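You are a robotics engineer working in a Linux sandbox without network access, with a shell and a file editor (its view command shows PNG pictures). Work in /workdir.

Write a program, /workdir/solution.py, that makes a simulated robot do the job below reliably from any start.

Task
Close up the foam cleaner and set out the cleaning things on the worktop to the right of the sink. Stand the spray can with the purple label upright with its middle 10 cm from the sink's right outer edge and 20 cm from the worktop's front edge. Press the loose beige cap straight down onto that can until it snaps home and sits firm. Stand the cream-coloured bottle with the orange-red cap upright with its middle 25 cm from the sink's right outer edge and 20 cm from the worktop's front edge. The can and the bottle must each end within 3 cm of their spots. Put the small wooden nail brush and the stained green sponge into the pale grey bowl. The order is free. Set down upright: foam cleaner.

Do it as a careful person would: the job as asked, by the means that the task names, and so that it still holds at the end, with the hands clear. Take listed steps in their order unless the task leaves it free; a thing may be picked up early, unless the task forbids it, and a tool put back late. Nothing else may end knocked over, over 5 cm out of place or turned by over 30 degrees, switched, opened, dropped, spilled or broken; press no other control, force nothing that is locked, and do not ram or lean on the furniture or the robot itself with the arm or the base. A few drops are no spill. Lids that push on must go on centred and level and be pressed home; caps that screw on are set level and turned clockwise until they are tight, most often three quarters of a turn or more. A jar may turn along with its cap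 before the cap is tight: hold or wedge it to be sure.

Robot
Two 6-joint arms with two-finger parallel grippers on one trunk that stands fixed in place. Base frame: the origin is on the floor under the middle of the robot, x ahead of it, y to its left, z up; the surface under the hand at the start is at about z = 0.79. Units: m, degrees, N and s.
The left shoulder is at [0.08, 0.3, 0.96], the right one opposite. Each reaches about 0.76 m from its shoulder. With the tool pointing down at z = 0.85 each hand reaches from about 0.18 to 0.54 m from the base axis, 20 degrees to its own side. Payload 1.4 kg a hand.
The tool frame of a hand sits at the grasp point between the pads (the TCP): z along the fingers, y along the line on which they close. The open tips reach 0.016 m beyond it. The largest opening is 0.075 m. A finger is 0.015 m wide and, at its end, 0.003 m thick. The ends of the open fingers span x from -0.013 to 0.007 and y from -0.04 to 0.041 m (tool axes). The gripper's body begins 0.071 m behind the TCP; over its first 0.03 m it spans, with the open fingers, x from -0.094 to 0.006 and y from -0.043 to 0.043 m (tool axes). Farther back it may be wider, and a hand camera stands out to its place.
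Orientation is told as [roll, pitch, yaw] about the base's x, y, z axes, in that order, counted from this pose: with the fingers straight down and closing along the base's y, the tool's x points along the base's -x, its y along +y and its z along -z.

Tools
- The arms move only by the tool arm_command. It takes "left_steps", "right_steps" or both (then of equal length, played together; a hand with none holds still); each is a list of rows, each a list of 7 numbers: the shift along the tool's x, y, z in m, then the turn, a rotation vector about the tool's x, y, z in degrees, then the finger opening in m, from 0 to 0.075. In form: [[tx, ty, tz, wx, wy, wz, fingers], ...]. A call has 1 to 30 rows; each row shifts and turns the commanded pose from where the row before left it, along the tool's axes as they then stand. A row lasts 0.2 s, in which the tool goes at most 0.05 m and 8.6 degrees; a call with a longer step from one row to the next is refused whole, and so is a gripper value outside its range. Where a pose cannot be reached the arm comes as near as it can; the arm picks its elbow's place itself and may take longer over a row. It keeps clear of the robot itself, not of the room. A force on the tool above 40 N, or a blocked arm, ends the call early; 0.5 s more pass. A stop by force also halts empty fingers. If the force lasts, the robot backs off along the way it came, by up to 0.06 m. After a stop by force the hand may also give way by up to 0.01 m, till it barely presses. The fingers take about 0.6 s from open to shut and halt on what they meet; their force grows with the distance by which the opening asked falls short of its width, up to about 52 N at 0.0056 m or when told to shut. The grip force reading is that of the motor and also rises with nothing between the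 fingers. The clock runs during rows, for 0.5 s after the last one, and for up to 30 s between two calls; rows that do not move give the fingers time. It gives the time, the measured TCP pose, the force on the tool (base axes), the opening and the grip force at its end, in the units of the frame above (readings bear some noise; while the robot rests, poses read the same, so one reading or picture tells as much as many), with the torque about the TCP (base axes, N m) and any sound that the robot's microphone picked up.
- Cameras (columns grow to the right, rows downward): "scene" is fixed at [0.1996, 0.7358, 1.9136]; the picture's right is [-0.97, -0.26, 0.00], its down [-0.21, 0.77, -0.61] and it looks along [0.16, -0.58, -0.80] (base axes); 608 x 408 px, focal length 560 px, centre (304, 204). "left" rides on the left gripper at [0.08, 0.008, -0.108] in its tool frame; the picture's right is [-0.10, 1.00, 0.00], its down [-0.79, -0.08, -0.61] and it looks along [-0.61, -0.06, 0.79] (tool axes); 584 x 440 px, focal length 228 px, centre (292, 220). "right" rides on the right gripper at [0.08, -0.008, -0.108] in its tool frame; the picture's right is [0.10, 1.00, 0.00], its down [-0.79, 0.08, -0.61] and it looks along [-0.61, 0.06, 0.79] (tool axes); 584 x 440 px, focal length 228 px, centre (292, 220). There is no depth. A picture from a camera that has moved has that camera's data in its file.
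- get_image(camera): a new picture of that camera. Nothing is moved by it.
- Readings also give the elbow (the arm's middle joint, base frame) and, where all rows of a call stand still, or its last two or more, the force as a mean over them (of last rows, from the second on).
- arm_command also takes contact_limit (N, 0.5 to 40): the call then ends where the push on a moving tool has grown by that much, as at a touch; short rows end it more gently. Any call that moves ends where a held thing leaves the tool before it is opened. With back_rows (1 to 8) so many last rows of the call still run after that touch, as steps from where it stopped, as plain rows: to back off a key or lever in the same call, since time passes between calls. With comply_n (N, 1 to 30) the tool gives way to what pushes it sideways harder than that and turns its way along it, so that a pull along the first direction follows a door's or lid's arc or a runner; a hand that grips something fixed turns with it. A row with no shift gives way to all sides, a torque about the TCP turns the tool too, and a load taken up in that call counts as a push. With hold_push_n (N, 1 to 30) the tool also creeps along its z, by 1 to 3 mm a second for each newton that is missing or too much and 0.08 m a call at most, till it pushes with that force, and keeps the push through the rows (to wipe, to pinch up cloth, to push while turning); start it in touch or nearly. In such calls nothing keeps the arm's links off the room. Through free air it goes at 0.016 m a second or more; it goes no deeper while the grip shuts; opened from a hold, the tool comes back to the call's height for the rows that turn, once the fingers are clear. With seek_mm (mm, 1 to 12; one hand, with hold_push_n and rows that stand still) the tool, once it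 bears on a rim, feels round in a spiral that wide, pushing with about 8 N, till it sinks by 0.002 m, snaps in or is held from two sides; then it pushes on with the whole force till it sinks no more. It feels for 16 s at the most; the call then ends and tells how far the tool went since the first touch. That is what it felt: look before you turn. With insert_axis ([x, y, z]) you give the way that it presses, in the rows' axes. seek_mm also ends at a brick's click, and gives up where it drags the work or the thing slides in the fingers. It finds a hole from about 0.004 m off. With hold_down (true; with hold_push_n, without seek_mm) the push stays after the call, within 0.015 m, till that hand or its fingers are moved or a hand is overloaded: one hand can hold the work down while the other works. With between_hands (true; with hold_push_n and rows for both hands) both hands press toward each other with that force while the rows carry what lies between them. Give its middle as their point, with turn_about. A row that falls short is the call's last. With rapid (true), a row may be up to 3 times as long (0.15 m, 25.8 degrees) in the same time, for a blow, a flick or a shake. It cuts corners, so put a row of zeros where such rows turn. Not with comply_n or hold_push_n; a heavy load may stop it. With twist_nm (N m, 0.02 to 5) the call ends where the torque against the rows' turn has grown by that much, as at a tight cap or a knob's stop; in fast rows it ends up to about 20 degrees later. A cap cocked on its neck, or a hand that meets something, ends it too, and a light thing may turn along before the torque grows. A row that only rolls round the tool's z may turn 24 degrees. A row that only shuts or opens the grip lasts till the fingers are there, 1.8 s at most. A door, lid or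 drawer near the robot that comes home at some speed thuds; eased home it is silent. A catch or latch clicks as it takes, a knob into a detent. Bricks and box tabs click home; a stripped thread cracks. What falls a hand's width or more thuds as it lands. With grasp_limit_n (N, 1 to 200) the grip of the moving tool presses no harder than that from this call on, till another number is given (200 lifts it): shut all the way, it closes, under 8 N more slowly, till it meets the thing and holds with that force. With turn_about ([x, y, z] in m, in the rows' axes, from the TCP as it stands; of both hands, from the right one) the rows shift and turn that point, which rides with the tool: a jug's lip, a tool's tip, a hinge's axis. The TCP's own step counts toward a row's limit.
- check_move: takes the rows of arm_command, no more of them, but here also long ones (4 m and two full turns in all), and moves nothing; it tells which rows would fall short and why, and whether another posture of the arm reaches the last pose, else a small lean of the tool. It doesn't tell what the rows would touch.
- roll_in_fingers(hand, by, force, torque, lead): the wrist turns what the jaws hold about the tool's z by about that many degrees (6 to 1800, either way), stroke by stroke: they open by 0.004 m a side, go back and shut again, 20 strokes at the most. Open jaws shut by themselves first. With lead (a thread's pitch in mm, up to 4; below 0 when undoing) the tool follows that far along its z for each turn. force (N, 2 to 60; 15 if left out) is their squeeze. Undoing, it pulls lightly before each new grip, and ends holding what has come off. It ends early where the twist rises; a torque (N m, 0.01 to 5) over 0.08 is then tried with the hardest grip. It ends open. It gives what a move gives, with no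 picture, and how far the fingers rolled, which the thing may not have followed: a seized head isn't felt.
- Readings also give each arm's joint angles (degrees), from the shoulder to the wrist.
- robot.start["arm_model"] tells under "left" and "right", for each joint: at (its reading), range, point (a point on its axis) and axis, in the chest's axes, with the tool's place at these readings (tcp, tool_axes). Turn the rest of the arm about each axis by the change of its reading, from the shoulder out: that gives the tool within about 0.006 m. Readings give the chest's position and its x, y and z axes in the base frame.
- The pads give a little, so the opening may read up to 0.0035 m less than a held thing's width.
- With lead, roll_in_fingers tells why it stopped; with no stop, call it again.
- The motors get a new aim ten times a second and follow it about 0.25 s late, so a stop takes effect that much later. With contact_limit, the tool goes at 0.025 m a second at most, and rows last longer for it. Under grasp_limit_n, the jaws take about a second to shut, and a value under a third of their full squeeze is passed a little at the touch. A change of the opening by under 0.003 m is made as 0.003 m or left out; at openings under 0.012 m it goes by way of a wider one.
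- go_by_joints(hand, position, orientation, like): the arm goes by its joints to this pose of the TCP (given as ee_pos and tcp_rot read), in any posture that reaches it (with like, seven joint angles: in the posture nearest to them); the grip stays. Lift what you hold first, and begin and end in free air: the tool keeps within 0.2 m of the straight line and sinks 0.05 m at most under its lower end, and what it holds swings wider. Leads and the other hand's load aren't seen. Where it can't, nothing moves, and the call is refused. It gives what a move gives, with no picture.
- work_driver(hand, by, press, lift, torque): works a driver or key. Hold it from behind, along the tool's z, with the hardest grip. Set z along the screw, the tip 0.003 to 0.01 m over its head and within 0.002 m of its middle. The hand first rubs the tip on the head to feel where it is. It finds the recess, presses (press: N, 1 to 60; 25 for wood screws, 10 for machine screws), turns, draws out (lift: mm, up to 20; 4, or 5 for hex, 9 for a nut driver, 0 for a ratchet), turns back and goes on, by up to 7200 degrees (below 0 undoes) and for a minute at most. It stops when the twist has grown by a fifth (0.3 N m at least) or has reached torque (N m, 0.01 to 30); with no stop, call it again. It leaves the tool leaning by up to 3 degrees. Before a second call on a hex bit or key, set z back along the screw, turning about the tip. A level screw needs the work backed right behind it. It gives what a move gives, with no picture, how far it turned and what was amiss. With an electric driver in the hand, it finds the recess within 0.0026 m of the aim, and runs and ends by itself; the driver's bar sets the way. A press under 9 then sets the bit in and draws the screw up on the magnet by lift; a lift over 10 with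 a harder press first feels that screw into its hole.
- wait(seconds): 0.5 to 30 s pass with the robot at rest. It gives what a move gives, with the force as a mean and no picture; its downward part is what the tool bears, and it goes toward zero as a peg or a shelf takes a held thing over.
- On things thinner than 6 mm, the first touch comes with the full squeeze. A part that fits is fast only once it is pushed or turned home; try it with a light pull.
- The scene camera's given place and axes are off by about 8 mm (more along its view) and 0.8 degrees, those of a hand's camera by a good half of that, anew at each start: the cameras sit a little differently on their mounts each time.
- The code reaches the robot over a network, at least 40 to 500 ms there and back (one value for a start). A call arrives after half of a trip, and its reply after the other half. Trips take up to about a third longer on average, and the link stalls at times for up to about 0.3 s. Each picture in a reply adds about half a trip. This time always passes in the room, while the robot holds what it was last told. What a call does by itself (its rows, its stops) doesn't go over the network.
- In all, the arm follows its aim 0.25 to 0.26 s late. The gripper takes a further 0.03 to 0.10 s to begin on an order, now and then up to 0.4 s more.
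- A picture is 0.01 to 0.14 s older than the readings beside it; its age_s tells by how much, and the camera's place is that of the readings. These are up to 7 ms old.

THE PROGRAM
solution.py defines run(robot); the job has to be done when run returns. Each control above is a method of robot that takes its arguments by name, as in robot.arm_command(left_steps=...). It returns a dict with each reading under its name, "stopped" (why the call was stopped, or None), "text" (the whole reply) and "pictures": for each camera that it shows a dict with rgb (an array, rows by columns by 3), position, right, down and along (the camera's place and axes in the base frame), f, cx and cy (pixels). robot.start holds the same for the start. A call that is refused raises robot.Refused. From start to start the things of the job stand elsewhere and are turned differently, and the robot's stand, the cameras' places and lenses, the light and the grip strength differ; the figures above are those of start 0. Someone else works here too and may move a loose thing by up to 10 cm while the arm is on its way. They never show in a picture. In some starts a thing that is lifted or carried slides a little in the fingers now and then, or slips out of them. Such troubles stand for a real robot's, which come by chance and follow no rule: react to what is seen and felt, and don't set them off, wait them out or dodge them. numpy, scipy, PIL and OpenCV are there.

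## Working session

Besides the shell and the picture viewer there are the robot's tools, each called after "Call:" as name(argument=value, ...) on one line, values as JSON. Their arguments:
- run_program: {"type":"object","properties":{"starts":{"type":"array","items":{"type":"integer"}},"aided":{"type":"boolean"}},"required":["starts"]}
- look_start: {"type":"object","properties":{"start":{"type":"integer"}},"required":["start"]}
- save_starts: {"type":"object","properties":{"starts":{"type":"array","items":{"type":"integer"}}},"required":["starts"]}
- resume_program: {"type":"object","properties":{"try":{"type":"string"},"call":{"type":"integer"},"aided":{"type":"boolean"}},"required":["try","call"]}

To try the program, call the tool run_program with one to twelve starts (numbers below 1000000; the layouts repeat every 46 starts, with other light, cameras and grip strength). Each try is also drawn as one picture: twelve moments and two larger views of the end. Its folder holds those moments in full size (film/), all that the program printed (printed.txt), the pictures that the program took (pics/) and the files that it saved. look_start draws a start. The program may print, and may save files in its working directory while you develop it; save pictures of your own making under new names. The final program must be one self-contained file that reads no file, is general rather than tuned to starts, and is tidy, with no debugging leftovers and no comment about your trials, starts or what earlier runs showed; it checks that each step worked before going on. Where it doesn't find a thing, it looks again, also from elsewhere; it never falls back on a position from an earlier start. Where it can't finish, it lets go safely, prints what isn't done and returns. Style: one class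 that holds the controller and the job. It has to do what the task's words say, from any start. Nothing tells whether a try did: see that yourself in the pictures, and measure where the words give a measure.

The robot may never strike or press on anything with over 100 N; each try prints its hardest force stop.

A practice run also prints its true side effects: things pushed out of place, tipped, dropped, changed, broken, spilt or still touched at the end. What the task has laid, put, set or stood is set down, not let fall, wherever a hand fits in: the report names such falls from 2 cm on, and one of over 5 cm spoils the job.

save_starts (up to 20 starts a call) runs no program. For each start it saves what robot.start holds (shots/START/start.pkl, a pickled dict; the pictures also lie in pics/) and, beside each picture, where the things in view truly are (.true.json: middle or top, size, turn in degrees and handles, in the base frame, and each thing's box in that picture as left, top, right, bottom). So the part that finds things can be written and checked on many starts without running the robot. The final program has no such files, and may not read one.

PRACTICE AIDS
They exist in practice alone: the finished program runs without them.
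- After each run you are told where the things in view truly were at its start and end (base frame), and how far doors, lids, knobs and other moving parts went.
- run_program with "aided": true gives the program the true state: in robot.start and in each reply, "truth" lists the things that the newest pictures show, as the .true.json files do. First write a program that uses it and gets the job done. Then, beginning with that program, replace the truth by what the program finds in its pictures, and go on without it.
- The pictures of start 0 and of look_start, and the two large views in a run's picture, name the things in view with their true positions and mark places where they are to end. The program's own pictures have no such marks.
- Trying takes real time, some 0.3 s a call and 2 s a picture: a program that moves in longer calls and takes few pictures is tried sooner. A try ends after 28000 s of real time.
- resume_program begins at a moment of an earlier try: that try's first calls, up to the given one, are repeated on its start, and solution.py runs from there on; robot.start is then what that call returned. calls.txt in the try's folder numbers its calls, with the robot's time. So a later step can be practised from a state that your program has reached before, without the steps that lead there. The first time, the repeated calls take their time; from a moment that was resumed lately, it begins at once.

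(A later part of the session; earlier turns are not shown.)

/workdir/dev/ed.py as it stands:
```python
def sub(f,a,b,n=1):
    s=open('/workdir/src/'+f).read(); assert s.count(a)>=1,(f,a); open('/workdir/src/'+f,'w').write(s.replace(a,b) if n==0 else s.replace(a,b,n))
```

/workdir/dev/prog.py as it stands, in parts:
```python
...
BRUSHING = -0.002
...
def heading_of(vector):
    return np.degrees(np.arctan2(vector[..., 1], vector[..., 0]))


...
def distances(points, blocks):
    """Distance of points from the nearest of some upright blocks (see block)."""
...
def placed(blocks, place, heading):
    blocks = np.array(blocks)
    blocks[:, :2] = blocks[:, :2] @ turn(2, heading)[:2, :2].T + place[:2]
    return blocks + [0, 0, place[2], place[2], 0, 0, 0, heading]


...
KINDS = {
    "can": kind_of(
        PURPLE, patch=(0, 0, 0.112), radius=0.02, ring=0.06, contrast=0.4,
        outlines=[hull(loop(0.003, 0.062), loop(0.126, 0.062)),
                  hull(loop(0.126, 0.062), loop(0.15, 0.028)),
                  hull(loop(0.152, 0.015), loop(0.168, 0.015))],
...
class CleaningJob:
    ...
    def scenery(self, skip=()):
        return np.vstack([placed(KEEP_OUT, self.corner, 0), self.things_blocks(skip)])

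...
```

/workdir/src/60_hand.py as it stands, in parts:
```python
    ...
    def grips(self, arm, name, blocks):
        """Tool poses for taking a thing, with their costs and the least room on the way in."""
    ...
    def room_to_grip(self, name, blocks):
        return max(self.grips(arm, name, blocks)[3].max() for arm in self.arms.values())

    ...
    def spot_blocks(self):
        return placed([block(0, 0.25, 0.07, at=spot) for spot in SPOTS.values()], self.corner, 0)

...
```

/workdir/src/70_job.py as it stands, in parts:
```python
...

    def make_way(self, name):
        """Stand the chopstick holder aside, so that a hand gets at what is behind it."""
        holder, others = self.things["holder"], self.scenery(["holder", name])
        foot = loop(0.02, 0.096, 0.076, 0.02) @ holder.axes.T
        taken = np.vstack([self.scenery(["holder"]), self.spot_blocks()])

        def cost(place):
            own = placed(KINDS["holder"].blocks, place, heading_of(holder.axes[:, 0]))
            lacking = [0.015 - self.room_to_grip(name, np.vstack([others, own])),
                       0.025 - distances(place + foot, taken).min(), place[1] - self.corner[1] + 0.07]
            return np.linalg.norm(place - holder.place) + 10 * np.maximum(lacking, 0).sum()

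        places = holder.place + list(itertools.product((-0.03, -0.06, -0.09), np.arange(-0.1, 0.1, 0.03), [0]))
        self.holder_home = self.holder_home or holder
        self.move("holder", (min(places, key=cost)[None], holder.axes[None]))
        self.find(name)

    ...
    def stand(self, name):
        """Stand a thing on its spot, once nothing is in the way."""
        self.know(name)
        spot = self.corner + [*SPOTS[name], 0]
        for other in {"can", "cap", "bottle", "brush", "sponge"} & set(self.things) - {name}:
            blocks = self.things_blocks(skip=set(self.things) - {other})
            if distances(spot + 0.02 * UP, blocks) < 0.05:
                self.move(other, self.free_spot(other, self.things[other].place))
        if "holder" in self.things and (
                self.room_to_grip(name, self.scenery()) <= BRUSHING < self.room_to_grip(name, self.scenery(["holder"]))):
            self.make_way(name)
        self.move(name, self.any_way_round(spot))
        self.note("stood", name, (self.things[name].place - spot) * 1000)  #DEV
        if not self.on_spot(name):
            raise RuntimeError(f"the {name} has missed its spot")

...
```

```bash
cd /workdir; cat src/50_move.py src/55_find.py
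```

```text
    # -------------------------------------------------------------------- moving

    def send(self, arm, rows, **options):
        """Play rows on one arm; a stop leaves the arm's state as it then reads."""
        for first in range(0, len(rows), 30):
            steps = {arm.hand + "_steps": np.array(rows[first:first + 30]).tolist()}
            try:
                self.reading = self.robot.arm_command(**steps, **options)
            except self.robot.Refused as refusal:
                reason = str(refusal)
            else:
                self.snapped |= "heard: snap" in self.reading["text"]
                short = "out of reach" in self.reading["text"]
                reason = "a pose was out of reach" if short else self.reading["stopped"]
            if reason:
                self.take_stock(arm)
                raise RuntimeError(reason.split(";")[0])

    def take_stock(self, arm):
        """Command an arm to stay where it has come to rest."""
        self.reading = self.robot.wait(seconds=0.5)
        arm.load = max(arm.load, 0.0) if self.holds(arm) else 0.0
        arm.aims, arm.goal = self.joints(arm), self.pose(arm)
        arm.lead, arm.trim = np.zeros(6), np.zeros(6)
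        axes, places = forward(arm.hand, arm.aims + arm.load * lift_per_newton(arm.hand, arm.aims))
        arm.command = places[4], axes
        with contextlib.suppress(self.robot.Refused):
            self.reading = self.robot.go_by_joints(
                hand=arm.hand, position=places[4].tolist(), like=self.reading[arm.hand + "_joint angles"],
                orientation=Rotation.from_matrix(axes @ POINTING_DOWN).as_euler("xyz", degrees=True).tolist())

    def drive(self, arm, places, axes, loads):
        """Send the tool through true poses, making up for the joints' softness and friction."""
        q = true_joints(arm.hand, places, axes, arm.error, loads)[0]
        aims = q + arm.trim + loads[:, None] * lift_per_newton(arm.hand, q)
        rows = []
        for step, angles in zip(np.diff(np.vstack([arm.aims, q]), axis=0), aims):
            arm.lead = np.clip(arm.lead + 2 * step, -JOINT_LAG, JOINT_LAG)
            facing, joints = forward(arm.hand, angles + arm.lead)
            shift, turning = compose(invert(arm.command), (joints[4], facing))
            twist = spin_of(turning)
            count = 1 + int(max(np.linalg.norm(shift) / 0.048, np.linalg.norm(twist) / 0.145))
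            rows += [[*(shift / count @ spin(twist * k / count)), *np.degrees(twist / count), arm.opening]
                     for k in range(count)]
            arm.command = joints[4], facing
        arm.aims, arm.goal, arm.load = q[-1], (places[-1], axes[-1]), loads[-1]
        self.send(arm, rows)

    def glide(self, arm, goal, pace=0.008, bends=np.zeros((1, 5)), load=None):
        """Move smoothly to a true pose at about pace per row, and shift to another load."""
        share = np.linspace(0, 1, 41)
        covered = np.r_[0, np.cumsum(strides(*route(arm.goal, goal, bends, share)) + 1e-6)]
        change = 0.0 if load is None else load - arm.load
        count = int(np.clip(2 + covered[-1] / pace + min(abs(change), 6), 2, 30))
        taken = np.r_[eased(min(count, 8)), np.ones(max(count - 8, 0))]
        arm.trim = arm.trim * np.exp(-covered[-1] / 0.4)
        self.drive(arm, *route(arm.goal, goal, bends, np.interp(eased(count) * covered[-1], covered, share)),
                   arm.load + change * taken)

    def settle(self, arm, within=0.0012):
        """Trim the command till the tool, in free air, rests on its goal."""
        for _ in range(5):
            gap = pose_gap(self.pose(arm), arm.goal)
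            self.note("  settle", gap * ([1000] * 3 + [57.3] * 3))  #DEV
            if np.linalg.norm(gap * [1, 1, 1, 0.1, 0.1, 0.1]) < within:
                return
            arm.trim = np.clip(arm.trim + 0.85 * (arm.aims - self.joints(arm)), -2.5, 2.5)
            self.glide(arm, arm.goal)

    def fingers(self, arm, opening, force=40):
        arm.opening = opening
        self.send(arm, [[0.0] * 6 + [opening]] * 2, grasp_limit_n=force)

    def holds(self, arm):
        """Whether the fingers stand as far apart as the thing that they should have."""
        if arm.held is None:
            return False
        width = self.kinds[arm.held.name].grip.width
        return 0.45 * width - 0.003 < self.width(arm) < width + 0.009

    def scenery(self, skip=()):
        return np.vstack([placed(KEEP_OUT, self.corner, 0), self.things_blocks(skip)])

    def obstacles(self, arm, skip=()):
        """Blocks for all that an arm has to stay clear of, the other arm included."""
        other = self.other(arm)
        centres, radii = self.body(other, self.joints(other), OPEN)
        return np.vstack([self.scenery(skip)] + [
            block(z - radius, z + radius, 2 * radius, at=(x, y))
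            for (x, y, z), radius in zip(centres, radii) if not 0.006 < radius <= 0.02])

    def other(self, arm):
        return self.arms["left" if arm.hand == "right" else "right"]

    def strain(self, arm, poses, blocks, held, opening):
        """How tight true tool poses are for the arm, and the least room that each one leaves."""
        q, leeway = true_joints(arm.hand, *poses, arm.error)
        centres, radii = self.body(arm, q, opening)
        leeway = np.minimum(leeway, distances(centres[..., -1, :], ROBOT_BODY) - radii[-1])
        if held is not None:
            points = held.place + hull(*self.kinds[held.name].outlines)[::2] @ held.axes.T
            centres = np.concatenate([centres, poses[0][..., None, :] + points @ poses[1].mT], axis=-2)
            radii = np.r_[radii, np.full(len(points), 0.001)]
        room = np.minimum(distances(centres, blocks) - radii, 3 * (centres[..., 2] - radii - TOP))
        tight = np.exp(-np.maximum(room, -0.03) / 0.008) - 100 * np.minimum(room, 0)
        cost = (0.7 * tight.max(axis=-1) + 0.05 * tight.sum(axis=-1)
                + np.exp(-np.maximum(leeway, -0.03) / 0.008) - 100 * np.minimum(leeway, 0))
        return cost + 0.02 * (q[..., 4] / 40) ** 2, np.minimum(room.min(axis=-1), leeway)

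    def travel(self, arm, goal, skip=()):
        """Go to a true pose by the best way round all obstacles; a load is kept level and low."""
        blocks, held = self.obstacles(arm, skip), arm.held
        opening = self.width(arm)
        share = np.linspace(0, 1, 33)

        def judge(bends):
            poses = route(arm.goal, goal, bends, share)
            cost, room = self.strain(arm, poses, blocks, held, opening)
            if held is not None:
                cost = cost + 1.5 * (poses[0] + poses[1] @ held.place)[..., 2]
            steps = strides(*poses)
            total = ((1 + 10 * (cost[:, 1:] + cost[:, :-1] - 2 * cost.min())) * steps).sum(axis=1)
            needed = np.minimum(0.004, room[:, :1] + 0.15 * np.cumsum(steps, axis=1))
            lacking = np.maximum(needed - room[:, 1:], 0).max(axis=1)
            return total + 1000 * lacking, room, lacking

        spread = np.array([0.05, 0.05, 0.05, 12, 0 if held else 12]) / np.arange(1, 5)[:, None]
        elite = np.zeros((2, 4, 5))
        elite[1, 0, 2] = 0.06
        for _ in range(14):
            bends = np.concatenate([
                elite[:2], elite.mean(axis=0) + spread * self.random.standard_normal((38, 4, 5))])
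            totals, room, lacking = judge(bends)
            order = totals.argsort()
            elite, room, lacking = bends[order[:7]], room[order[0]], lacking[order[0]]
            spread = 0.6 * spread + 0.4 * elite.std(axis=0)
            if room.min() > 0.03 and not elite[0].any():
                break
        self.note("travel", arm.hand, goal[0] * 1000, "room", room[[0, room.argmin(), -1]] * 1000)  #DEV
        if lacking > 0.004:
            raise RuntimeError("there is no clear way for the arm")
        self.glide(arm, goal, 0.012 if held or room.min() < 0.015 else 0.024, elite[0],
                   self.kinds[held.name].grip.weight if held else 0.0)

    def park(self, arm):
        side = SIDE[arm.hand]
        goal = np.array([0.21, 0.52 * side, 1.03]), aim(55 * side, 65)
        if np.linalg.norm(arm.goal[0] - goal[0]) > 0.01:
            self.travel(arm, goal)

    # ------------------------------------------------------------------- finding

    def survey(self):
        """Look over the worktop with all cameras, calibrate the arms and find the things."""
        views = [self.make_view(hand, self.robot.start["pictures"][hand]) for hand in SIDE]
        for k, (hand, place, *angles) in enumerate(SURVEY):
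            arm = self.arms[hand]
            self.glide(arm, true_tool(hand, inverse(hand, np.array(place), aim(*angles))[0], arm.error), 0.025)
            views.append(self.look(hand))
            if k == 3:
                views.append(self.look("scene"))
        self.calibrate(views)
        self.note("corner", self.corner * 1000, [view.agreed for view in views])  #DEV
        for arm in self.arms.values():
            arm.goal = true_tool(arm.hand, arm.aims, arm.error)
        if any(sum(view.name == hand for view in self.map) < 3 for hand in SIDE):
            raise RuntimeError("the pictures of the worktop do not fit together")
        names = ("can", "bottle", "holder", "bowl", "brush", "sponge", "cap")
        for name in names:
            self.spot(name, views)
        for name in names:
            if name not in self.things:
                with contextlib.suppress(RuntimeError):
                    self.find(name)

    def spot(self, name, views):
        """Search some views for a thing and note where it is; False if they do not show it."""
        thing = self.search(name, views)
        if thing is not None:
            self.things[name] = thing
        return thing is not None

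    def recheck(self, name, view):
        """Fit a thing afresh near where it was last seen; False if it is not there."""
        thing = self.fit_standing(self.things[name], [view])
        self.note("recheck", name, (thing.place - self.things[name].place) * 1000, thing.contrast, float(thing.tint), thing.sureness)  #DEV
        if thing.sureness > SURE:
            self.things[name] = thing
        return thing.sureness > SURE

    def confirm(self, name, view):
        """Whether a view shows a thing near where it was last seen; if not, it is found anew."""
        there = self.recheck(name, view)
        if not there:
            self.find(name, [view])
        return there

    def glance(self):
        """See in the scene camera whether anything has left its place, and find it again."""
        view = self.look("scene")
        for name in list(self.things):
            thing = self.fit_standing(self.things[name], [view], (0.001,))
            if thing.seen > 0.6 and thing.sureness < SURE and thing.contrast < 0.7 * self.kinds[name].contrast:
                self.note("GONE", name, thing.contrast, float(thing.tint), thing.seen)  #DEV
                with contextlib.suppress(RuntimeError):
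                    self.find(name)

    def middle(self, name):
        return self.things[name].place + self.things[name].axes @ self.kinds[name].patch

    def view_of(self, point, seen_from=()):
        """Take a hand's picture of a point, from another side than the given views."""
        options = []
        for arm in self.arms.values():
            if self.other(arm).held:
                continue
            outward = heading_of(point - arm_base(arm.hand))
            turns, pitch, away = np.array(list(itertools.product(
                range(-45, 61, 15), (25, 40, 55, 70), (0.24, 0.3, 0.38)))).T
            turns *= -SIDE[arm.hand]
            axes = aim(outward + turns, pitch)
            eyes = point - away[:, None] * aim(outward + turns, pitch - 12)[..., 2]
            places = eyes - axes @ CAMERA_PLACE[arm.hand]
            blocks = self.obstacles(arm)
            cost, room = self.strain(arm, (places, axes), blocks, arm.held, OPEN)
            sight = point + unit(eyes - point)[:, None] * np.linspace(0.06, 0.22, 9)[:, None]
            cost += (distances(sight, blocks).min(axis=1) < 0.015) + 2 * away
            cost += 0.5 * np.linalg.norm(places - arm.goal[0], axis=1) + 10 * (room < 0.015)
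            for view in seen_from:
                cost += 2 * np.exp(-np.linalg.norm(eyes - view.place, axis=1) / 0.1)
            options += [(cost[k], arm, (places[k], axes[k])) for k in [cost.argmin()]]
        _, arm, pose = min(options, key=lambda option: option[0])
        self.park(self.other(arm))
        self.travel(arm, pose)
        return self.look(arm.hand)

    def find(self, name, views=()):
        """Look for a thing from more and more sides till two looks in a row have shown it."""
        views = [*views, self.look("scene")]
        points = [self.corner + place for place in HIDING_PLACES]
        if name in self.things:
            points = [self.middle(name)] * 2 + points
        seen = self.spot(name, views)
        for point in points:
            views.append(self.view_of(self.middle(name) if seen else point, views))
            before, seen = seen, self.spot(name, views[-4:])
            if before and seen:
                return
        if not seen:
            self.things.pop(name, None)
            raise RuntimeError(f"the {name} was not found")

    def seen_in_bowl(self, name, view):
        """Whether a view, or else one from another side, shows a thing's colour inside the bowl."""
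        inside = hull(*(loop(z, across) for z in (0.04, 0.06, 0.08) for across in (0.03, 0.06, 0.09)))
        for again in (False, True):
            if again:
                view = self.view_of(self.middle("bowl"), [view])
                self.confirm("bowl", view)
            pixels = project(view, (self.things["bowl"].place + inside)[None])[0]
            seen = sample(view.clear, pixels)
            share = (sample(self.likeness(view, KINDS[name].colour), pixels) * seen).sum() / (seen.sum() + 20)
            self.note("in bowl", name, float(share), int(seen.sum()))  #DEV
            if share > 0.05:
                return True
        return False
```

```bash
cd /workdir; cat src/60_hand.py src/45_things.py src/40_see.py
```

```text
    # ------------------------------------------------------------------ handling

    def opening_for(self, name):
        return np.clip(self.kinds[name].grip.width + 0.02, 0.03, OPEN)

    def drawn_off(self, name, pose, distance):
        """A tool pose on the way to or from a grip on a thing."""
        rise = self.kinds[name].grip.rise
        return backed(pose, distance * (1 - rise), distance * rise)

    def grips(self, arm, name, blocks):
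        """Tool poses for taking a thing, with their costs and the least room on the way in."""
        thing, grip = self.things[name], self.kinds[name].grip
        if grip.along is None:
            headings = heading_of(thing.place - arm_base(arm.hand)) + np.arange(-45, 46, 5)
        else:
            headings = heading_of(thing.axes[:, 0]) + grip.along + np.array([0, 180])
        heading, height, pitch, shift, lean = np.array(list(itertools.product(
            headings, grip.heights, grip.pitches, grip.shifts, grip.leans))).T
        places = (thing.place + thing.axes @ grip.at + height[:, None] * UP
                  + shift[:, None] * turn(2, heading)[..., 0])
        axes = turn(2, heading) @ turn(0, lean) @ aim(0, pitch)
        way = self.drawn_off(name, (places, np.array([axes] * 3)), np.array([0.0, 0.04, 0.08])[:, None, None])
        cost, room = self.strain(arm, way, blocks, None, self.opening_for(name))
        cost = (cost.max(axis=0) + cost.mean(axis=0) + 0.002 * np.abs(pitch - grip.pitches[1])
                + 10 * (height - grip.heights[0]) + (shift / 0.035) ** 2 + (lean / 20) ** 2)
        self.tried = np.array([pitch, height * 1000, shift * 1000, lean, room.min(axis=0) * 1000]).T  #DEV
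        return places, axes, cost, room.min(axis=0)

    def room_to_grip(self, name, blocks):
        return max(self.grips(arm, name, blocks)[3].max() for arm in self.arms.values())

    def choose_grip(self, name, targets):
        """The arm, and the thing's pose in its hand, that suit both taking and setting down."""
        thing, there, options = self.things[name], self.scenery([name, "bowl"]), []
        for arm in self.arms.values():
            places, axes, cost, room = self.grips(arm, name, self.scenery())
            for k in np.argsort(cost)[:16]:
                if room[k] > BRUSHING:
                    hold = compose(invert((places[k], axes[k])), (thing.place, thing.axes))
                    ends = self.strain(arm, compose(targets, invert(hold)), there, None, self.opening_for(name))[0]
                    options.append((cost[k] + 2 * ends.min(), arm, hold))
                    options[-1] += (self.tried[k],)  #DEV
        if not options:
            raise RuntimeError(f"the {name} is out of reach")
        best = min(options, key=lambda option: option[0])
        self.note("grip", name, best[1].hand, best[0], len(options), best[3])  #DEV
        return best[1:3]

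    def home_in(self, arm, name, hold):
        """Bring the open fingers round a thing, looking on the way; False if it has gone."""
        def grasp(back):
            thing = self.things[name]
            return self.drawn_off(name, compose((thing.place, thing.axes), invert(hold)), back)

        self.travel(arm, grasp(0.08))
        if arm.opening != self.opening_for(name):
            self.fingers(arm, self.opening_for(name))
        for gone, back in ((0.0, 0.035), (0.045, 0.0), (0.08, 0.0)):
            before, view = self.things[name].place, self.look(arm.hand)
            if not self.recheck(name, view) or np.linalg.norm(self.things[name].place - before) > 0.012:
                self.glide(arm, backed(self.drawn_off(name, arm.goal, gone), up=0.01))
                self.find(name, [view])
                return False
            self.glide(arm, grasp(back), 0.006)
            self.settle(arm, 0.003 if back else 0.002)
        return True

    def pick(self, name, targets):
        """Grip a thing and lift it just off the worktop; return the arm that holds it."""
        for _ in range(3):
            arm, hold = self.choose_grip(name, targets)
            self.park(self.other(arm))
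            if self.home_in(arm, name, hold):
                break
        else:
            raise RuntimeError(f"the {name} does not keep its place")
        grip = self.kinds[name].grip
        del self.things[name]
        arm.held = Record(name=name, place=hold[0], axes=hold[1])
        self.fingers(arm, 0.0, grip.force)
        self.note("gripped", name, self.width(arm) * 1000, self.reading[arm.hand + "_gripper_force"])  #DEV
        self.check_hold(arm)
        self.glide(arm, backed(arm.goal, up=0.014), 0.005, load=min(grip.weight, STANDING_LOAD))
        self.note("  lifted", (self.pose(arm)[0] - arm.goal[0]) * 1000, self.reading[arm.hand + "_wrist_force"])  #DEV
        self.see_held(arm)
        return arm

    def check_hold(self, arm):
        if not self.holds(arm):
            raise RuntimeError(f"the {arm.held.name} is not in the fingers")

    def see_held(self, arm):
        """See how a thing lies in the fingers; return the view with that thing masked out."""
        self.check_hold(arm)
        view, held = self.look(arm.hand), arm.held
        tool = self.tool_in(view)
        place, axes = compose(tool, (held.place, held.axes))
        pivot = 8 * tool[1][:, 1]
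        moves = np.array([np.r_[tool[1][:, 0], 0, 0, 0], np.r_[tool[1][:, 2], 0, 0, 0],
                          np.r_[np.cross(pivot, place - tool[0]), pivot]])
        slid = Record(name=held.name, place=place, axes=axes)
        thing = self.fit(slid, [view], moves * 0.0003)
        for step in (0.002, 0.001, 0.0003):
            slid = self.fit(slid, [view], moves * step)
        self.note("held", thing.name, self.width(arm) * 1000, pose_gap((thing.place, thing.axes), (place, axes)) * ([1000] * 3 + [57.3] * 3), thing.support, thing.contrast, "slid", pose_gap((slid.place, slid.axes), (place, axes)) * ([1000] * 3 + [57.3] * 3), slid.support)  #DEV
        if slid.support > 1.3 * thing.support + 3:
            thing = slid
            self.note("SLID")  #DEV
        if thing.contrast > 0.2 and held.name != "sponge":
            held.place, held.axes = compose(invert(tool), (thing.place, thing.axes))
        pixels = project(view, thing.place + hull(*self.kinds[held.name].outlines) @ thing.axes.T)[0]
        shape = cv2.convexHull(np.clip(pixels, -5000, 5000).astype(np.int32))
        cv2.polylines(cv2.fillConvexPoly(view.clear, shape, 0), [shape], True, 0, 9)
        return view

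    def carry(self, arm, targets, skip=()):
        """Carry the held thing to the easiest of some poses, and return that pose."""
        held = arm.held
        poses = compose(targets, invert((held.place, held.axes)))
        cost = self.strain(arm, poses, self.obstacles(arm, skip), held, OPEN)[0]
        turning = np.linalg.norm(spin_of(poses[1] @ arm.goal[1].T), axis=1)
        best = (cost + 0.05 * turning).argmin()
        self.travel(arm, (poses[0][best], poses[1][best]))
        return targets[0][best], targets[1][best]

    def hold_at(self, arm, place, axes, within=0.003):
        """Bring the held thing to a pose close by."""
        self.glide(arm, compose((place, axes), invert((arm.held.place, arm.held.axes))), 0.006)
        self.settle(arm, within)

    def set_down(self, arm, depth, opening=OPEN):
        """Lower the held thing by up to depth, hand over its weight and let go."""
        start = arm.goal
        for down in np.arange(0.005, depth + 0.001, 0.005):
            self.glide(arm, backed(start, up=-down))
            above = self.pose(arm)[0][2] - arm.goal[0][2]
            self.note("  lower", down * 1000, above * 1000, self.reading[arm.hand + "_wrist_force"])  #DEV
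            if above > 0.008:
                self.glide(arm, backed(arm.goal, up=above - 0.003))
                break
        self.glide(arm, arm.goal, load=0.0)
        self.let_go(arm, opening)

    def let_go(self, arm, opening=OPEN):
        """Open the fingers and draw back; the thing is taken to stand below where it was."""
        held = arm.held
        place, axes = compose(self.pose(arm), (held.place, held.axes))
        self.note("release", held.name, place * 1000, tilt_of(axes))  #DEV
        self.things[held.name] = Record(name=held.name, place=np.r_[place[:2], TOP],
                                        axes=turn(2, heading_of(axes[:, 0])))
        arm.held = None
        self.fingers(arm, opening)
        self.glide(arm, backed(self.drawn_off(held.name, arm.goal, 0.08), up=0.005), 0.007)
        if opening < OPEN:
            self.fingers(arm, OPEN)

    @staticmethod
    def any_way_round(place):
        headings = np.arange(0, 360, 10)
        return np.tile(place, (len(headings), 1)), turn(2, headings)

    def stand_at(self, arm, targets):
        """Carry the held thing to one of some poses on the worktop and stand it there."""
        name = arm.held.name
        place, axes = self.carry(arm, (targets[0] + 0.014 * UP, targets[1]))
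        self.see_held(arm)
        self.hold_at(arm, place - 0.011 * UP, axes)
        self.set_down(arm, 0.005, self.opening_for(name))
        self.confirm(name, self.look(arm.hand))

    def move(self, name, targets):
        self.stand_at(self.pick(name, (targets[0] + 0.014 * UP, targets[1])), targets)

    def spot_blocks(self):
        return placed([block(0, 0.25, 0.07, at=spot) for spot in SPOTS.values()], self.corner, 0)

    def free_spot(self, name, near):
        """Poses on the nearest free part of the worktop that has room for a thing."""
        spots = self.corner + np.array(list(itertools.product(
            np.arange(0.07, 0.4, 0.01), np.arange(-0.55, -0.05, 0.01), [0])))
        room = distances(spots + 0.02 * UP, np.vstack([self.scenery([name]), self.spot_blocks()]))
        return self.any_way_round(
            spots[(np.linalg.norm(spots - near, axis=1) + 10 * np.maximum(0.085 - room, 0)).argmin()])

    def free_hand(self, arm, in_place):
        """Put down what a hand still holds, on a free spot or in place, and open it."""
        held = arm.held
        if held is None:
            if arm.opening < OPEN:
                self.glide(arm, arm.goal, load=0.0)
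                self.glide(arm, backed(arm.goal, 0.04, 0.015))
                self.fingers(arm, OPEN)
        elif not self.holds(arm):
            self.let_go(arm)
            self.find(held.name)
        elif in_place or held.name == "holder":
            self.set_down(arm, compose(arm.goal, (held.place, held.axes))[0][2] - TOP, self.opening_for(held.name))
            self.find(held.name)
        else:
            self.glide(arm, backed(arm.goal, up=0.008))
            self.stand_at(arm, self.free_spot(held.name, arm.goal[0]))

    def recover(self):
        """After trouble, make sure that both hands are empty and open."""
        for arm, in_place in itertools.product(self.arms.values(), (False, False, True, True)):
            with contextlib.suppress(RuntimeError):
                self.free_hand(arm, in_place)

    def likeness(self, view, colour):
        """How well each pixel of a view matches a colour, from 0 to 1."""
        if colour not in view.likeness:
            mean, spread = np.array(colour, np.float32)
            apart = (blur(self.colour(view), 0.8) - mean) / spread
            view.likeness[colour] = np.exp(-0.25 * (apart ** 2).sum(axis=-1))
        return view.likeness[colour]

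    def tint(self, thing, views):
        """How well the better half of a thing's patch shows its colour in the better views."""
        kind = self.kinds[thing.name]
        patch = hull(loop(0, kind.ring), loop(0, 0.9 * kind.ring)) + kind.patch
        shares = []
        for view in views:
            pixels, depth = project(view, (thing.place + patch @ thing.axes.T)[None])
            seen = sample(view.clear, pixels) * (depth > 0.03)
            if seen.sum() >= 12:
                shares.append(better_half(sample(self.likeness(view, kind.colour), pixels)[seen > 0]))
        return better_half(shares) if shares else 0.0

    def sightings(self, name, views):
        """The likeliest poses of a thing on the worktop, going by its colour alone."""
        kind = self.kinds[name]
        plane = sheet(self.corner + [0, -kind.span, kind.patch[2]], [1, 0, 0], [0, 1, 0],
                      WORKTOP_DEPTH, kind.span + 0.06, 0.003)
        seen = [rectify(view, view.clear.astype(np.float32), plane) for view in views]
        votes = sum(rectify(view, self.likeness(view, kind.colour), plane) * weight
                    for view, weight in zip(views, seen)) / (sum(seen) + 0.5)
        smooth = blur(votes, 0.6 * kind.radius / plane.cell)
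        cells = np.moveaxis(np.mgrid[:votes.shape[0], :votes.shape[1]][::-1], 0, -1)
        for _ in range(4):
            _, peak, _, cell = cv2.minMaxLoc(smooth)
            apart = np.linalg.norm(cells - cell, axis=-1) * plane.cell
            blob = cells[(apart < 0.06) & (votes >= 0.7 * peak)]
            smooth[apart < kind.radius + 0.015] = 0
            if peak > 0.06 and len(blob) > 2:
                long_way = heading_of(np.linalg.eigh(np.cov(blob.T))[1][:, 1])
                for axes in turn(2, long_way + np.array(kind.turns or [0])):
                    place = plane.corner + np.array(cell) @ plane.steps - axes @ kind.patch
                    yield Record(name=name, place=place, axes=axes)

    def edge_profiles(self, view, points, moves, origin, near_side):
        """Contrast across the outline of a convex piece, and how the moves shift that outline."""
        pixels, depth = project(view, points)
        near = (depth > 0.02) & (np.abs(pixels - view.centre).max(axis=1) < 3 * view.f)
        if near.sum() < 16:
            return None
        points, pixels, depth = points[near], pixels[near], depth[near]
        order = cv2.convexHull(pixels.astype(np.float32), returnPoints=False).ravel()
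        order = np.r_[order, order[0]]
        along = np.r_[0, np.cumsum(np.linalg.norm(np.diff(pixels[order], axis=0), axis=1))]
        stations = np.arange(0.01, along[-1], max(4.0, along[-1] / 90))
        side = np.searchsorted(along, stations) - 1
        share = ((stations - along[side]) / np.diff(along)[side])[:, None]
        near, far = share / depth[order[side + 1], None], (1 - share) / depth[order[side], None]
        spots = (points[order[side + 1]] * near + points[order[side]] * far) / (near + far)
        tangent = unit(pixels[order[side + 1]] - pixels[order[side]])
        normal, at = tangent[:, ::-1] * [1, -1], project(view, spots)[0]
        shifts = np.column_stack([
            ((project(view, spots + move[:3] + np.cross(move[3:], spots - origin))[0] - at)
             * normal).sum(axis=1) for move in moves])
        reach = int(min(np.abs(shifts).sum(axis=1).max() * FIT_STEPS, 70)) + 6
        line = at[:, None] + np.arange(-reach, reach + 1)[:, None] * normal[:, None]
        profile = sum(sample(self.colour(view), line + k * tangent[:, None])
                      for k in (-1.5, 0, 1.5)) / (3 * COLOUR_NOISE)
        step = np.linalg.norm(cv2.filter2D(profile, -1, STEP_FILTER), axis=-1)
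        valid = cv2.erode(sample(view.clear, line), np.ones((1, 5), np.uint8))
        if near_side:
            valid[((spots - points.mean(axis=0)) * (view.place - spots)).sum(axis=1) < 0] = 0
        contrast = valid * (step / (step + 2) - PLAIN_CONTRAST)
        spread = max(0.4 * np.abs(shifts).mean(axis=0).max(), 0.1)
        return cv2.GaussianBlur(contrast, (0, 1), spread), valid, shifts

    def fit(self, thing, views, moves):
        """Shift a thing by multiples of the given moves till its outlines lie on edges."""
        grid = np.array(list(itertools.product(range(-FIT_STEPS, FIT_STEPS + 1), repeat=len(moves))))
        score, weight, count = -0.001 * (grid ** 2).sum(axis=1), np.zeros(len(grid)), 0
        kind = self.kinds[thing.name]
        pieces = [(outline, False) for outline in kind.outlines] + [(band, True) for band in kind.bands]
        for view, (piece, near_side) in itertools.product(views, pieces):
            profiles = self.edge_profiles(view, thing.place + piece @ thing.axes.T, moves, thing.place, near_side)
            if profiles is not None:
                contrast, valid, shifts = profiles
                where = np.stack(np.broadcast_arrays(shifts @ grid.T + contrast.shape[1] // 2,
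                                                     np.arange(len(shifts))[:, None]), axis=-1)
                score += sample(contrast, where).sum(axis=0)
                weight += sample(valid, where).sum(axis=0)
                count += len(shifts)
        best = score.argmax()
        move = grid[best] @ moves
        fitted = Record(name=thing.name, place=thing.place + move[:3], axes=spin(move[3:]) @ thing.axes,
                        contrast=score[best] / (weight[best] + 15), support=score[best],
                        seen=weight[best] / max(count, 1))
        fitted.tint = self.tint(fitted, views)
        fitted.sureness = fitted.contrast / kind.contrast + 0.4 * fitted.tint
        return fitted

    def fit_standing(self, thing, views, steps=(0.0025, 0.001, 0.0004)):
        """Refine the pose of a thing that stands on a level surface."""
        moves = np.diag([1, 1, 0, 0, 0, 20.0])[[0, 1, 5] if self.kinds[thing.name].turns else [0, 1]]
        for step in steps:
            thing = self.fit(thing, views, moves * step)
        return thing

    def search(self, name, views):
        """The best match for a thing on the worktop right of the sink, or None."""
        others = self.things_blocks(skip=[name])
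        rough = [self.fit_standing(seed, views, (0.004, 0.002)) for seed in self.sightings(name, views)]
        rough = [thing for thing in rough
                 if not len(others) or distances(thing.place + 0.02 * UP, others) > 0.012]
        if name == "cap" and "can" in self.things:
            rough.append(self.fit_standing(self.cap_on_can(), views, (0.001,)))
        if not rough:
            return None
        thing = self.fit_standing(max(rough, key=lambda thing: thing.support * thing.tint ** 0.5), views)
        self.note("search", name, thing.place * 1000, heading_of(thing.axes[:, 0]), thing.contrast, float(thing.tint), thing.sureness)  #DEV
        return thing if thing.sureness > 0.95 and thing.tint > 0.3 else None

    def cap_on_can(self):
        return Record(name="cap", place=self.things["can"].place + (CAP_SEAT + 0.003) * UP, axes=np.eye(3))

    def things_blocks(self, skip):
        return np.vstack([np.zeros((0, 8))] + [
            placed(self.kinds[name].blocks, thing.place, heading_of(thing.axes[:, 0]))
            for name, thing in self.things.items() if name not in skip])

    # -------------------------------------------------------------------- seeing

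    def find_white(self, views):
        """Take each camera's colour of the worktop as its neutral."""
        patch = sheet([0.6, -0.05, TOP], [0, -1, 0], [-1, 0, 0], 0.55, 0.3, 0.005)
        for name in {view.name for view in views}:
            seen = [rectify(view, blur(view.rgb, 2), patch)[rectify(view, view.clear, patch) > 0]
                    for view in views if view.name == name]
            self.white[name] = np.median(self.log_colour(np.concatenate(seen)), axis=0)

    @staticmethod
    def log_colour(rgb):
        """Redness, blueness and brightness, as logarithms."""
        red, green, blue = np.moveaxis(np.log(rgb.astype(np.float32) + 6), -1, 0)
        return np.stack([red - green, blue - green, (red + green + blue) / 3], axis=-1)

    def colour(self, view):
        if not hasattr(view, "colour"):
            view.colour = self.log_colour(view.rgb) - self.white[view.name]
        return view.colour

    def find_edges(self, views):
        """Find the worktop's front edge and the sink's right outer edge."""
        plane = sheet([0.1, -0.5, TOP], [0, 1, 0], [1, 0, 0], 1.0, 0.6, 0.002)
        layers = np.ma.masked_array(
            [rectify(view, self.colour(view), plane) for view in views],
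            [np.dstack([rectify(view, view.clear, plane) == 0] * 3) for view in views])
        red, blue, bright = np.moveaxis(np.ma.median(layers, axis=0).filled(0), -1, 0)
        foreign = np.clip(np.hypot(red, blue) / 0.15 + np.maximum(-bright - 0.3, 0) / 0.4, 0, 1)
        front = step_in(-foreign.mean(axis=1), 8)
        rows = slice(int(front) + 65, int(front) + 130)
        side = step_in(np.clip(blue[rows] / 0.12, 0, 1).mean(axis=0), 25)
        self.corner = plane.corner + np.array([front, side, 0]) * plane.cell + EDGE_ROUNDING
```

```bash
cd /workdir; cat dev/fake.py dev/rec.py dev/build.sh dev/ed.py
```

```text
# kinematic stand-in: planning only, on the true layouts
from offl import *
class Fake(CleaningJob):
    def __init__(s,lay,verbose=False):
        s.lines=[]; s.verbose=verbose
        st=pickle.load(open(f'/workdir/shots/{lay}/start.pkl','rb'))
        super().__init__(Record(start=st,note=s.log,Refused=KeyError)); s.T=truth(lay); s.minroom=1; s.rows=0
    def log(s,t,j):
        s.lines.append(t)
        if s.verbose and not t.startswith('  '): print(t)
    def joints(s,arm): return getattr(arm,'aims',None) if hasattr(arm,'aims') else super().joints(arm)
    def width(s,arm): return s.kinds[arm.held.name].grip.width if arm.held else arm.opening
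    def send(s,arm,rows,**k):
        s.rows+=len(rows)
        if arm.load<-12: s.snapped=True
    def look(s,n): return Record(place=np.zeros(3))
    def recheck(s,n,v): return True
    def see_held(s,arm): return None
    def glance(s): pass
    def seen_in_bowl(s,n,v): return True
    def find(s,n,v=()): pass
    def survey(s):
        s.corner=np.r_[s.T['corner'],TOP]
        for h,place,*a in SURVEY[-2:]: s.glide(s.arms[h],(np.array(place),aim(*a)))
        s.things={n:Record(name=n,place=np.r_[s.T[n][:2],TOP],axes=turn(2,s.T[n][2])) for n in s.T if n!='corner'}
if __name__=='__main__':
    import re
    for lay in (map(int,sys.argv[1:]) if sys.argv[1:] else range(46)):
        j=Fake(lay,len(sys.argv)==2); t=time.time()
        try: j.work()
        except RuntimeError as e: print('FAIL',e)
        G=[re.sub(r'\s+',' ',re.sub(r'(\w\w)\w+ ([lr])\w+ (\S+) \d+',r'\1 \2 \3',l[5:])).replace('. ',' ').replace('.]',']') for l in j.lines if l.startswith('grip ')]
        rooms=[min(map(float,l.split('room')[1].strip(' []').split())) for l in j.lines if l.startswith('travel')]
        print(lay,'|'.join(G),'room %.0f rows %d t%.0f'%(min(rooms),j.rows,time.time()-t),flush=True)


import pickle, traceback, time, copy
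class Recorder:
    def __init__(s, robot):
        s._r=robot; s.start=robot.start; s.Refused=robot.Refused; s.log=[('start',{},robot.start)]; s.lines=[]; s.views=[]; s.job=None
    def __getattr__(s,name):
        f=getattr(s._r,name)
        def call(**kw):
            r=f(**kw); s.log.append((name,kw,r)); return r
        return call
    def note(s,text,job):
        s.job=job; s.lines.append('%d|%d %s'%(len(s.log)-1,len(s.views)-1,text))
    def view(s,v):
        j=s.job
        s.views.append(Record(name=v.name,rgb=v.rgb,f=v.f,centre=v.centre,place=v.place,axes=v.axes,clear=v.clear,call=len(s.log)-1,q=getattr(v,'q',None),
            things=copy.deepcopy(j.things) if j else {}, arms=copy.deepcopy(j.arms) if j else {}))
    def save(s):
        open('notes.txt','w').write('\n'.join(s.lines)+'\n')
        pickle.dump([(n,k,{a:b for a,b in r.items() if a!='pictures'}) for n,k,r in s.log],open('log.pkl','wb'))
        j=s.job
        for v in (j.map if j else []): v.likeness={}; v.__dict__.pop('colour',None)
        pickle.dump((s.views,{k:v for k,v in j.__dict__.items() if k not in('robot','last_view')} if j else {}),open('views.pkl','wb'))
_run=run
def run(robot):
    r=Recorder(robot)
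    try: _run(r)
    except Exception: print(traceback.format_exc()[-500:])
    finally: r.save()
#!/bin/bash
# dev build by default; "final" strips the development lines
cd /workdir; cat src/*.py > dev/prog.py
if [ "$1" = final ]; then grep -v '#DEV$' dev/prog.py > solution.py; else cat dev/prog.py dev/rec.py > solution.py; fi
def sub(f,a,b,n=1):
    s=open('/workdir/src/'+f).read(); assert s.count(a)>=1,(f,a); open('/workdir/src/'+f,'w').write(s.replace(a,b) if n==0 else s.replace(a,b,n))
```

```bash
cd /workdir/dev
python3 - <<'E'
from ed import sub
sub('60_hand.py','''    def grips(self, arm, name, blocks):
        """Tool poses for taking a thing, with their costs and the least room on the way in."""
        thing, grip = self.things[name], self.kinds[name].grip
''','''    def grips(self, arm, thing, blocks):
        """Tool poses for taking a thing, with their costs and the least room on the way in."""
        name, grip = thing.name, self.kinds[thing.name].grip
''')
sub('60_hand.py','''    def room_to_grip(self, name, blocks):
        return max(self.grips(arm, name, blocks)[3].max() for arm in self.arms.values())
''','''    def room_to_grip(self, thing, blocks):
        return max(self.grips(arm, thing, blocks)[3].max() for arm in self.arms.values())
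''')
sub('60_hand.py','self.grips(arm, name, self.scenery())','self.grips(arm, thing, self.scenery())')
sub('70_job.py','''        taken = np.vstack([self.scenery(["holder"]), self.spot_blocks()])

        def cost(place):
            own = placed(KINDS["holder"].blocks, place, heading_of(holder.axes[:, 0]))
            lacking = [0.015 - self.room_to_grip(name, np.vstack([others, own])),
                       0.025 - distances(place + foot, taken).min(), place[1] - self.corner[1] + 0.07]
''','''        taken = np.vstack([self.scenery(["holder"]), placed(KINDS[name].blocks, spot, 0)])

        def cost(place):
            aside = Record(name="holder", place=place, axes=holder.axes)
            own = placed(KINDS["holder"].blocks, place, heading_of(holder.axes[:, 0]))
            lacking = [0.015 - self.room_to_grip(self.things[name], np.vstack([others, own])),
                       0.015 - self.room_to_grip(aside, taken),
                       0.025 - distances(place + foot, taken).min(), place[1] - self.corner[1] + 0.07]
''')
sub('70_job.py','def make_way(self, name):','def make_way(self, name, spot):')
sub('70_job.py','''        if "holder" in self.things and (
                self.room_to_grip(name, self.scenery()) <= BRUSHING < self.room_to_grip(name, self.scenery(["holder"]))):
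            self.make_way(name)
''','''        room, without = (self.room_to_grip(self.things[name], self.scenery(skip)) for skip in ([], ["holder"]))
        if room <= BRUSHING < without:
            self.make_way(name, spot)
''')
E
bash build.sh; python3 fake.py 3 | cut -c1-170; python3 fake.py 9 | cut -c1-170 | grep -i -E "holder|room"
```

```text
grip brush right 0.71 16 [60. 26.  0.  0.  6.]
travel left [ 210.  520. 1030.] room [124.   45.6  51.1]
travel right [ 339.1 -404.1  885.3] room [126.2  51.3  51.3]
gripped brush 36.00 0.00
travel right [ 603. -428.  911.] room [66.8 23.5 23.5]
release brush [ 603. -428.  785.] 0.00
grip sponge right 1.03 16 [60. 23.  0.  0.  3.]
travel right [ 310.5 -256.3  882.3] room [13.4 13.4 45. ]
gripped sponge 60.00 0.00
travel right [ 603. -454.  908.] room [42.  17.6 17.6]
release sponge [ 603. -454.  820.] 0.00
grip holder right 0.96 4 [ 30.  139.    8.    0.    5.5]
travel right [ 661.1 -101.   995. ] room [45.4 33.8 34. ]
gripped holder 2.00 0.00
travel right [655.3 -22.7 943. ] room [ 8.8  8.8 21.3]
release holder [644. -69. 788.] 0.00
grip can right 1.23 16 [15.  90.  -8.   0.   2.7]
travel right [ 700.2 -216.6  900.7] room [19.7 19.7 27.4]
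gripped can 62.00 0.00
travel right [463.4 -94.5 894. ] room [20.1 20.1 35.3]
release can [470. -90. 788.] 0.00
stood can [-0. -0.  0.]
grip holder right 1.45 5 [ 30.  139.    8.    0.    5.5]
travel right [631.1 -21.  995. ] room [29.  20.9 20.9]
gripped holder 2.00 0.00
travel right [ 675.3 -102.7  943. ] room [21.3  5.9  8.3]
release holder [ 664. -149.  788.] 0.00
grip cap right 1.18 32 [62.  29.   0.   0.   3.1]
travel right [315.2 -94.2 889.6] room [ 8.2  8.2 42.9]
gripped cap 61.00 0.00
travel right [ 470.  -90. 1009.] room [29.  17.2 24.9]
release cap [470. -90. 918.] 0.00
travel right [466.3 -91.9 998.6] room [39.4 14.6 14.6]
press 3 [-0. -0. -0.] [-0.3, 1.1, 0.4] False
press 7 [-0. -0. -0.] [-0.3, 1.1, 0.4] False
press 11 [-0. -0. -0.] [-0.3, 1.1, 0.4] False
press 15 [-0. -0. -0.] [-0.3, 1.1, 0.4] True
press 19 [0. 0. 0.] [-0.3, 1.1, 0.4] True
grip bottle right 0.79 16 [  3.  228.    0.    0.    5.6]
travel right [ 657.1  -60.2 1022.2] room [34.5 18.6 18.6]
gripped bottle 30.00 0.00
travel right [ 470. -240. 1032.] room [11.3 11.3 39. ]
release bottle [ 470. -240.  788.] 0.00
stood bottle [-0. -0.  0.]
travel right [ 375.1 -129.6  983. ] room [30.9 30.9 61. ]
travel right [ 367.4 -246.9 1103. ] room [61.  57.6 99. ]
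travel right [ 529.5 -414.5  960.8] room [99.  48.  71.5]
travel right [ 210. -520. 1030.] room [71.5 51.1 51.1]
3 br r 0.71 [60 26 0 0 6]|sp r 1.03 [60 23 0 0 3]|ho r 0.96 [ 30 139 8 0 5.5]|ca r 1.23 [15 90 -8 0 2.7]|ho r 1.45 [ 30 139 8 0 5.5]|ca r 1.18 [62 29 0 0 3.1]|bo r 0.79 [
travel left [ 210.  520. 1030.] room [124.   45.6  51.1]
travel right [ 382.2 -425.5  891.2] room [126.2  49.9  49.9]
travel right [ 563.  -428.1  911. ] room [59.6 18.  18. ]
travel right [ 310.5 -256.3  882.3] room [17.9 17.9 45. ]
travel right [ 576.  -405.6  908. ] room [42.  24.1 27. ]
grip holder right 0.82 4 [ 30.  139.    8.    0.    5.5]
travel right [ 661.1 -101.   995. ] room [45.4 34.  34. ]
gripped holder 2.00 0.00
travel right [595.3 -22.7 943. ] room [ 8.8  8.8 39. ]
release holder [584. -69. 788.] 0.00
travel right [ 706.3 -190.4  900.7] room [40.9 26.4 26.4]
travel right [463.7 -94.9 894. ] room [ 8.2  8.2 42.4]
grip holder right 1.02 12 [ 36. 139.   8.   0.  10.]
travel right [572.7 -21.1 997.5] room [31.4 31.4 40.1]
gripped holder 2.00 0.00
travel right [ 675.3 -102.7  943. ] room [30.1 13.5 13.5]
release holder [ 664. -149.  788.] 0.00
travel right [315.2 -94.2 889.6] room [15.9 15.9 42.9]
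travel right [ 470.  -90. 1009.] room [29.  17.2 24.9]
travel right [466.3 -91.9 998.6] room [39.4 14.6 14.6]
travel right [ 657.1  -60.2 1022.2] room [34.5 18.6 18.6]
travel right [ 470. -240. 1032.] room [11.3 11.3 39. ]
travel right [ 375.1 -129.6  983. ] room [30.9 30.9 61. ]
travel right [ 367.4 -246.9 1103. ] room [61.  57.6 99. ]
travel right [ 495.7 -390.9  960.8] room [99.  44.5 44.5]
travel right [ 210. -520. 1030.] room [44.5 44.5 51.1]
```

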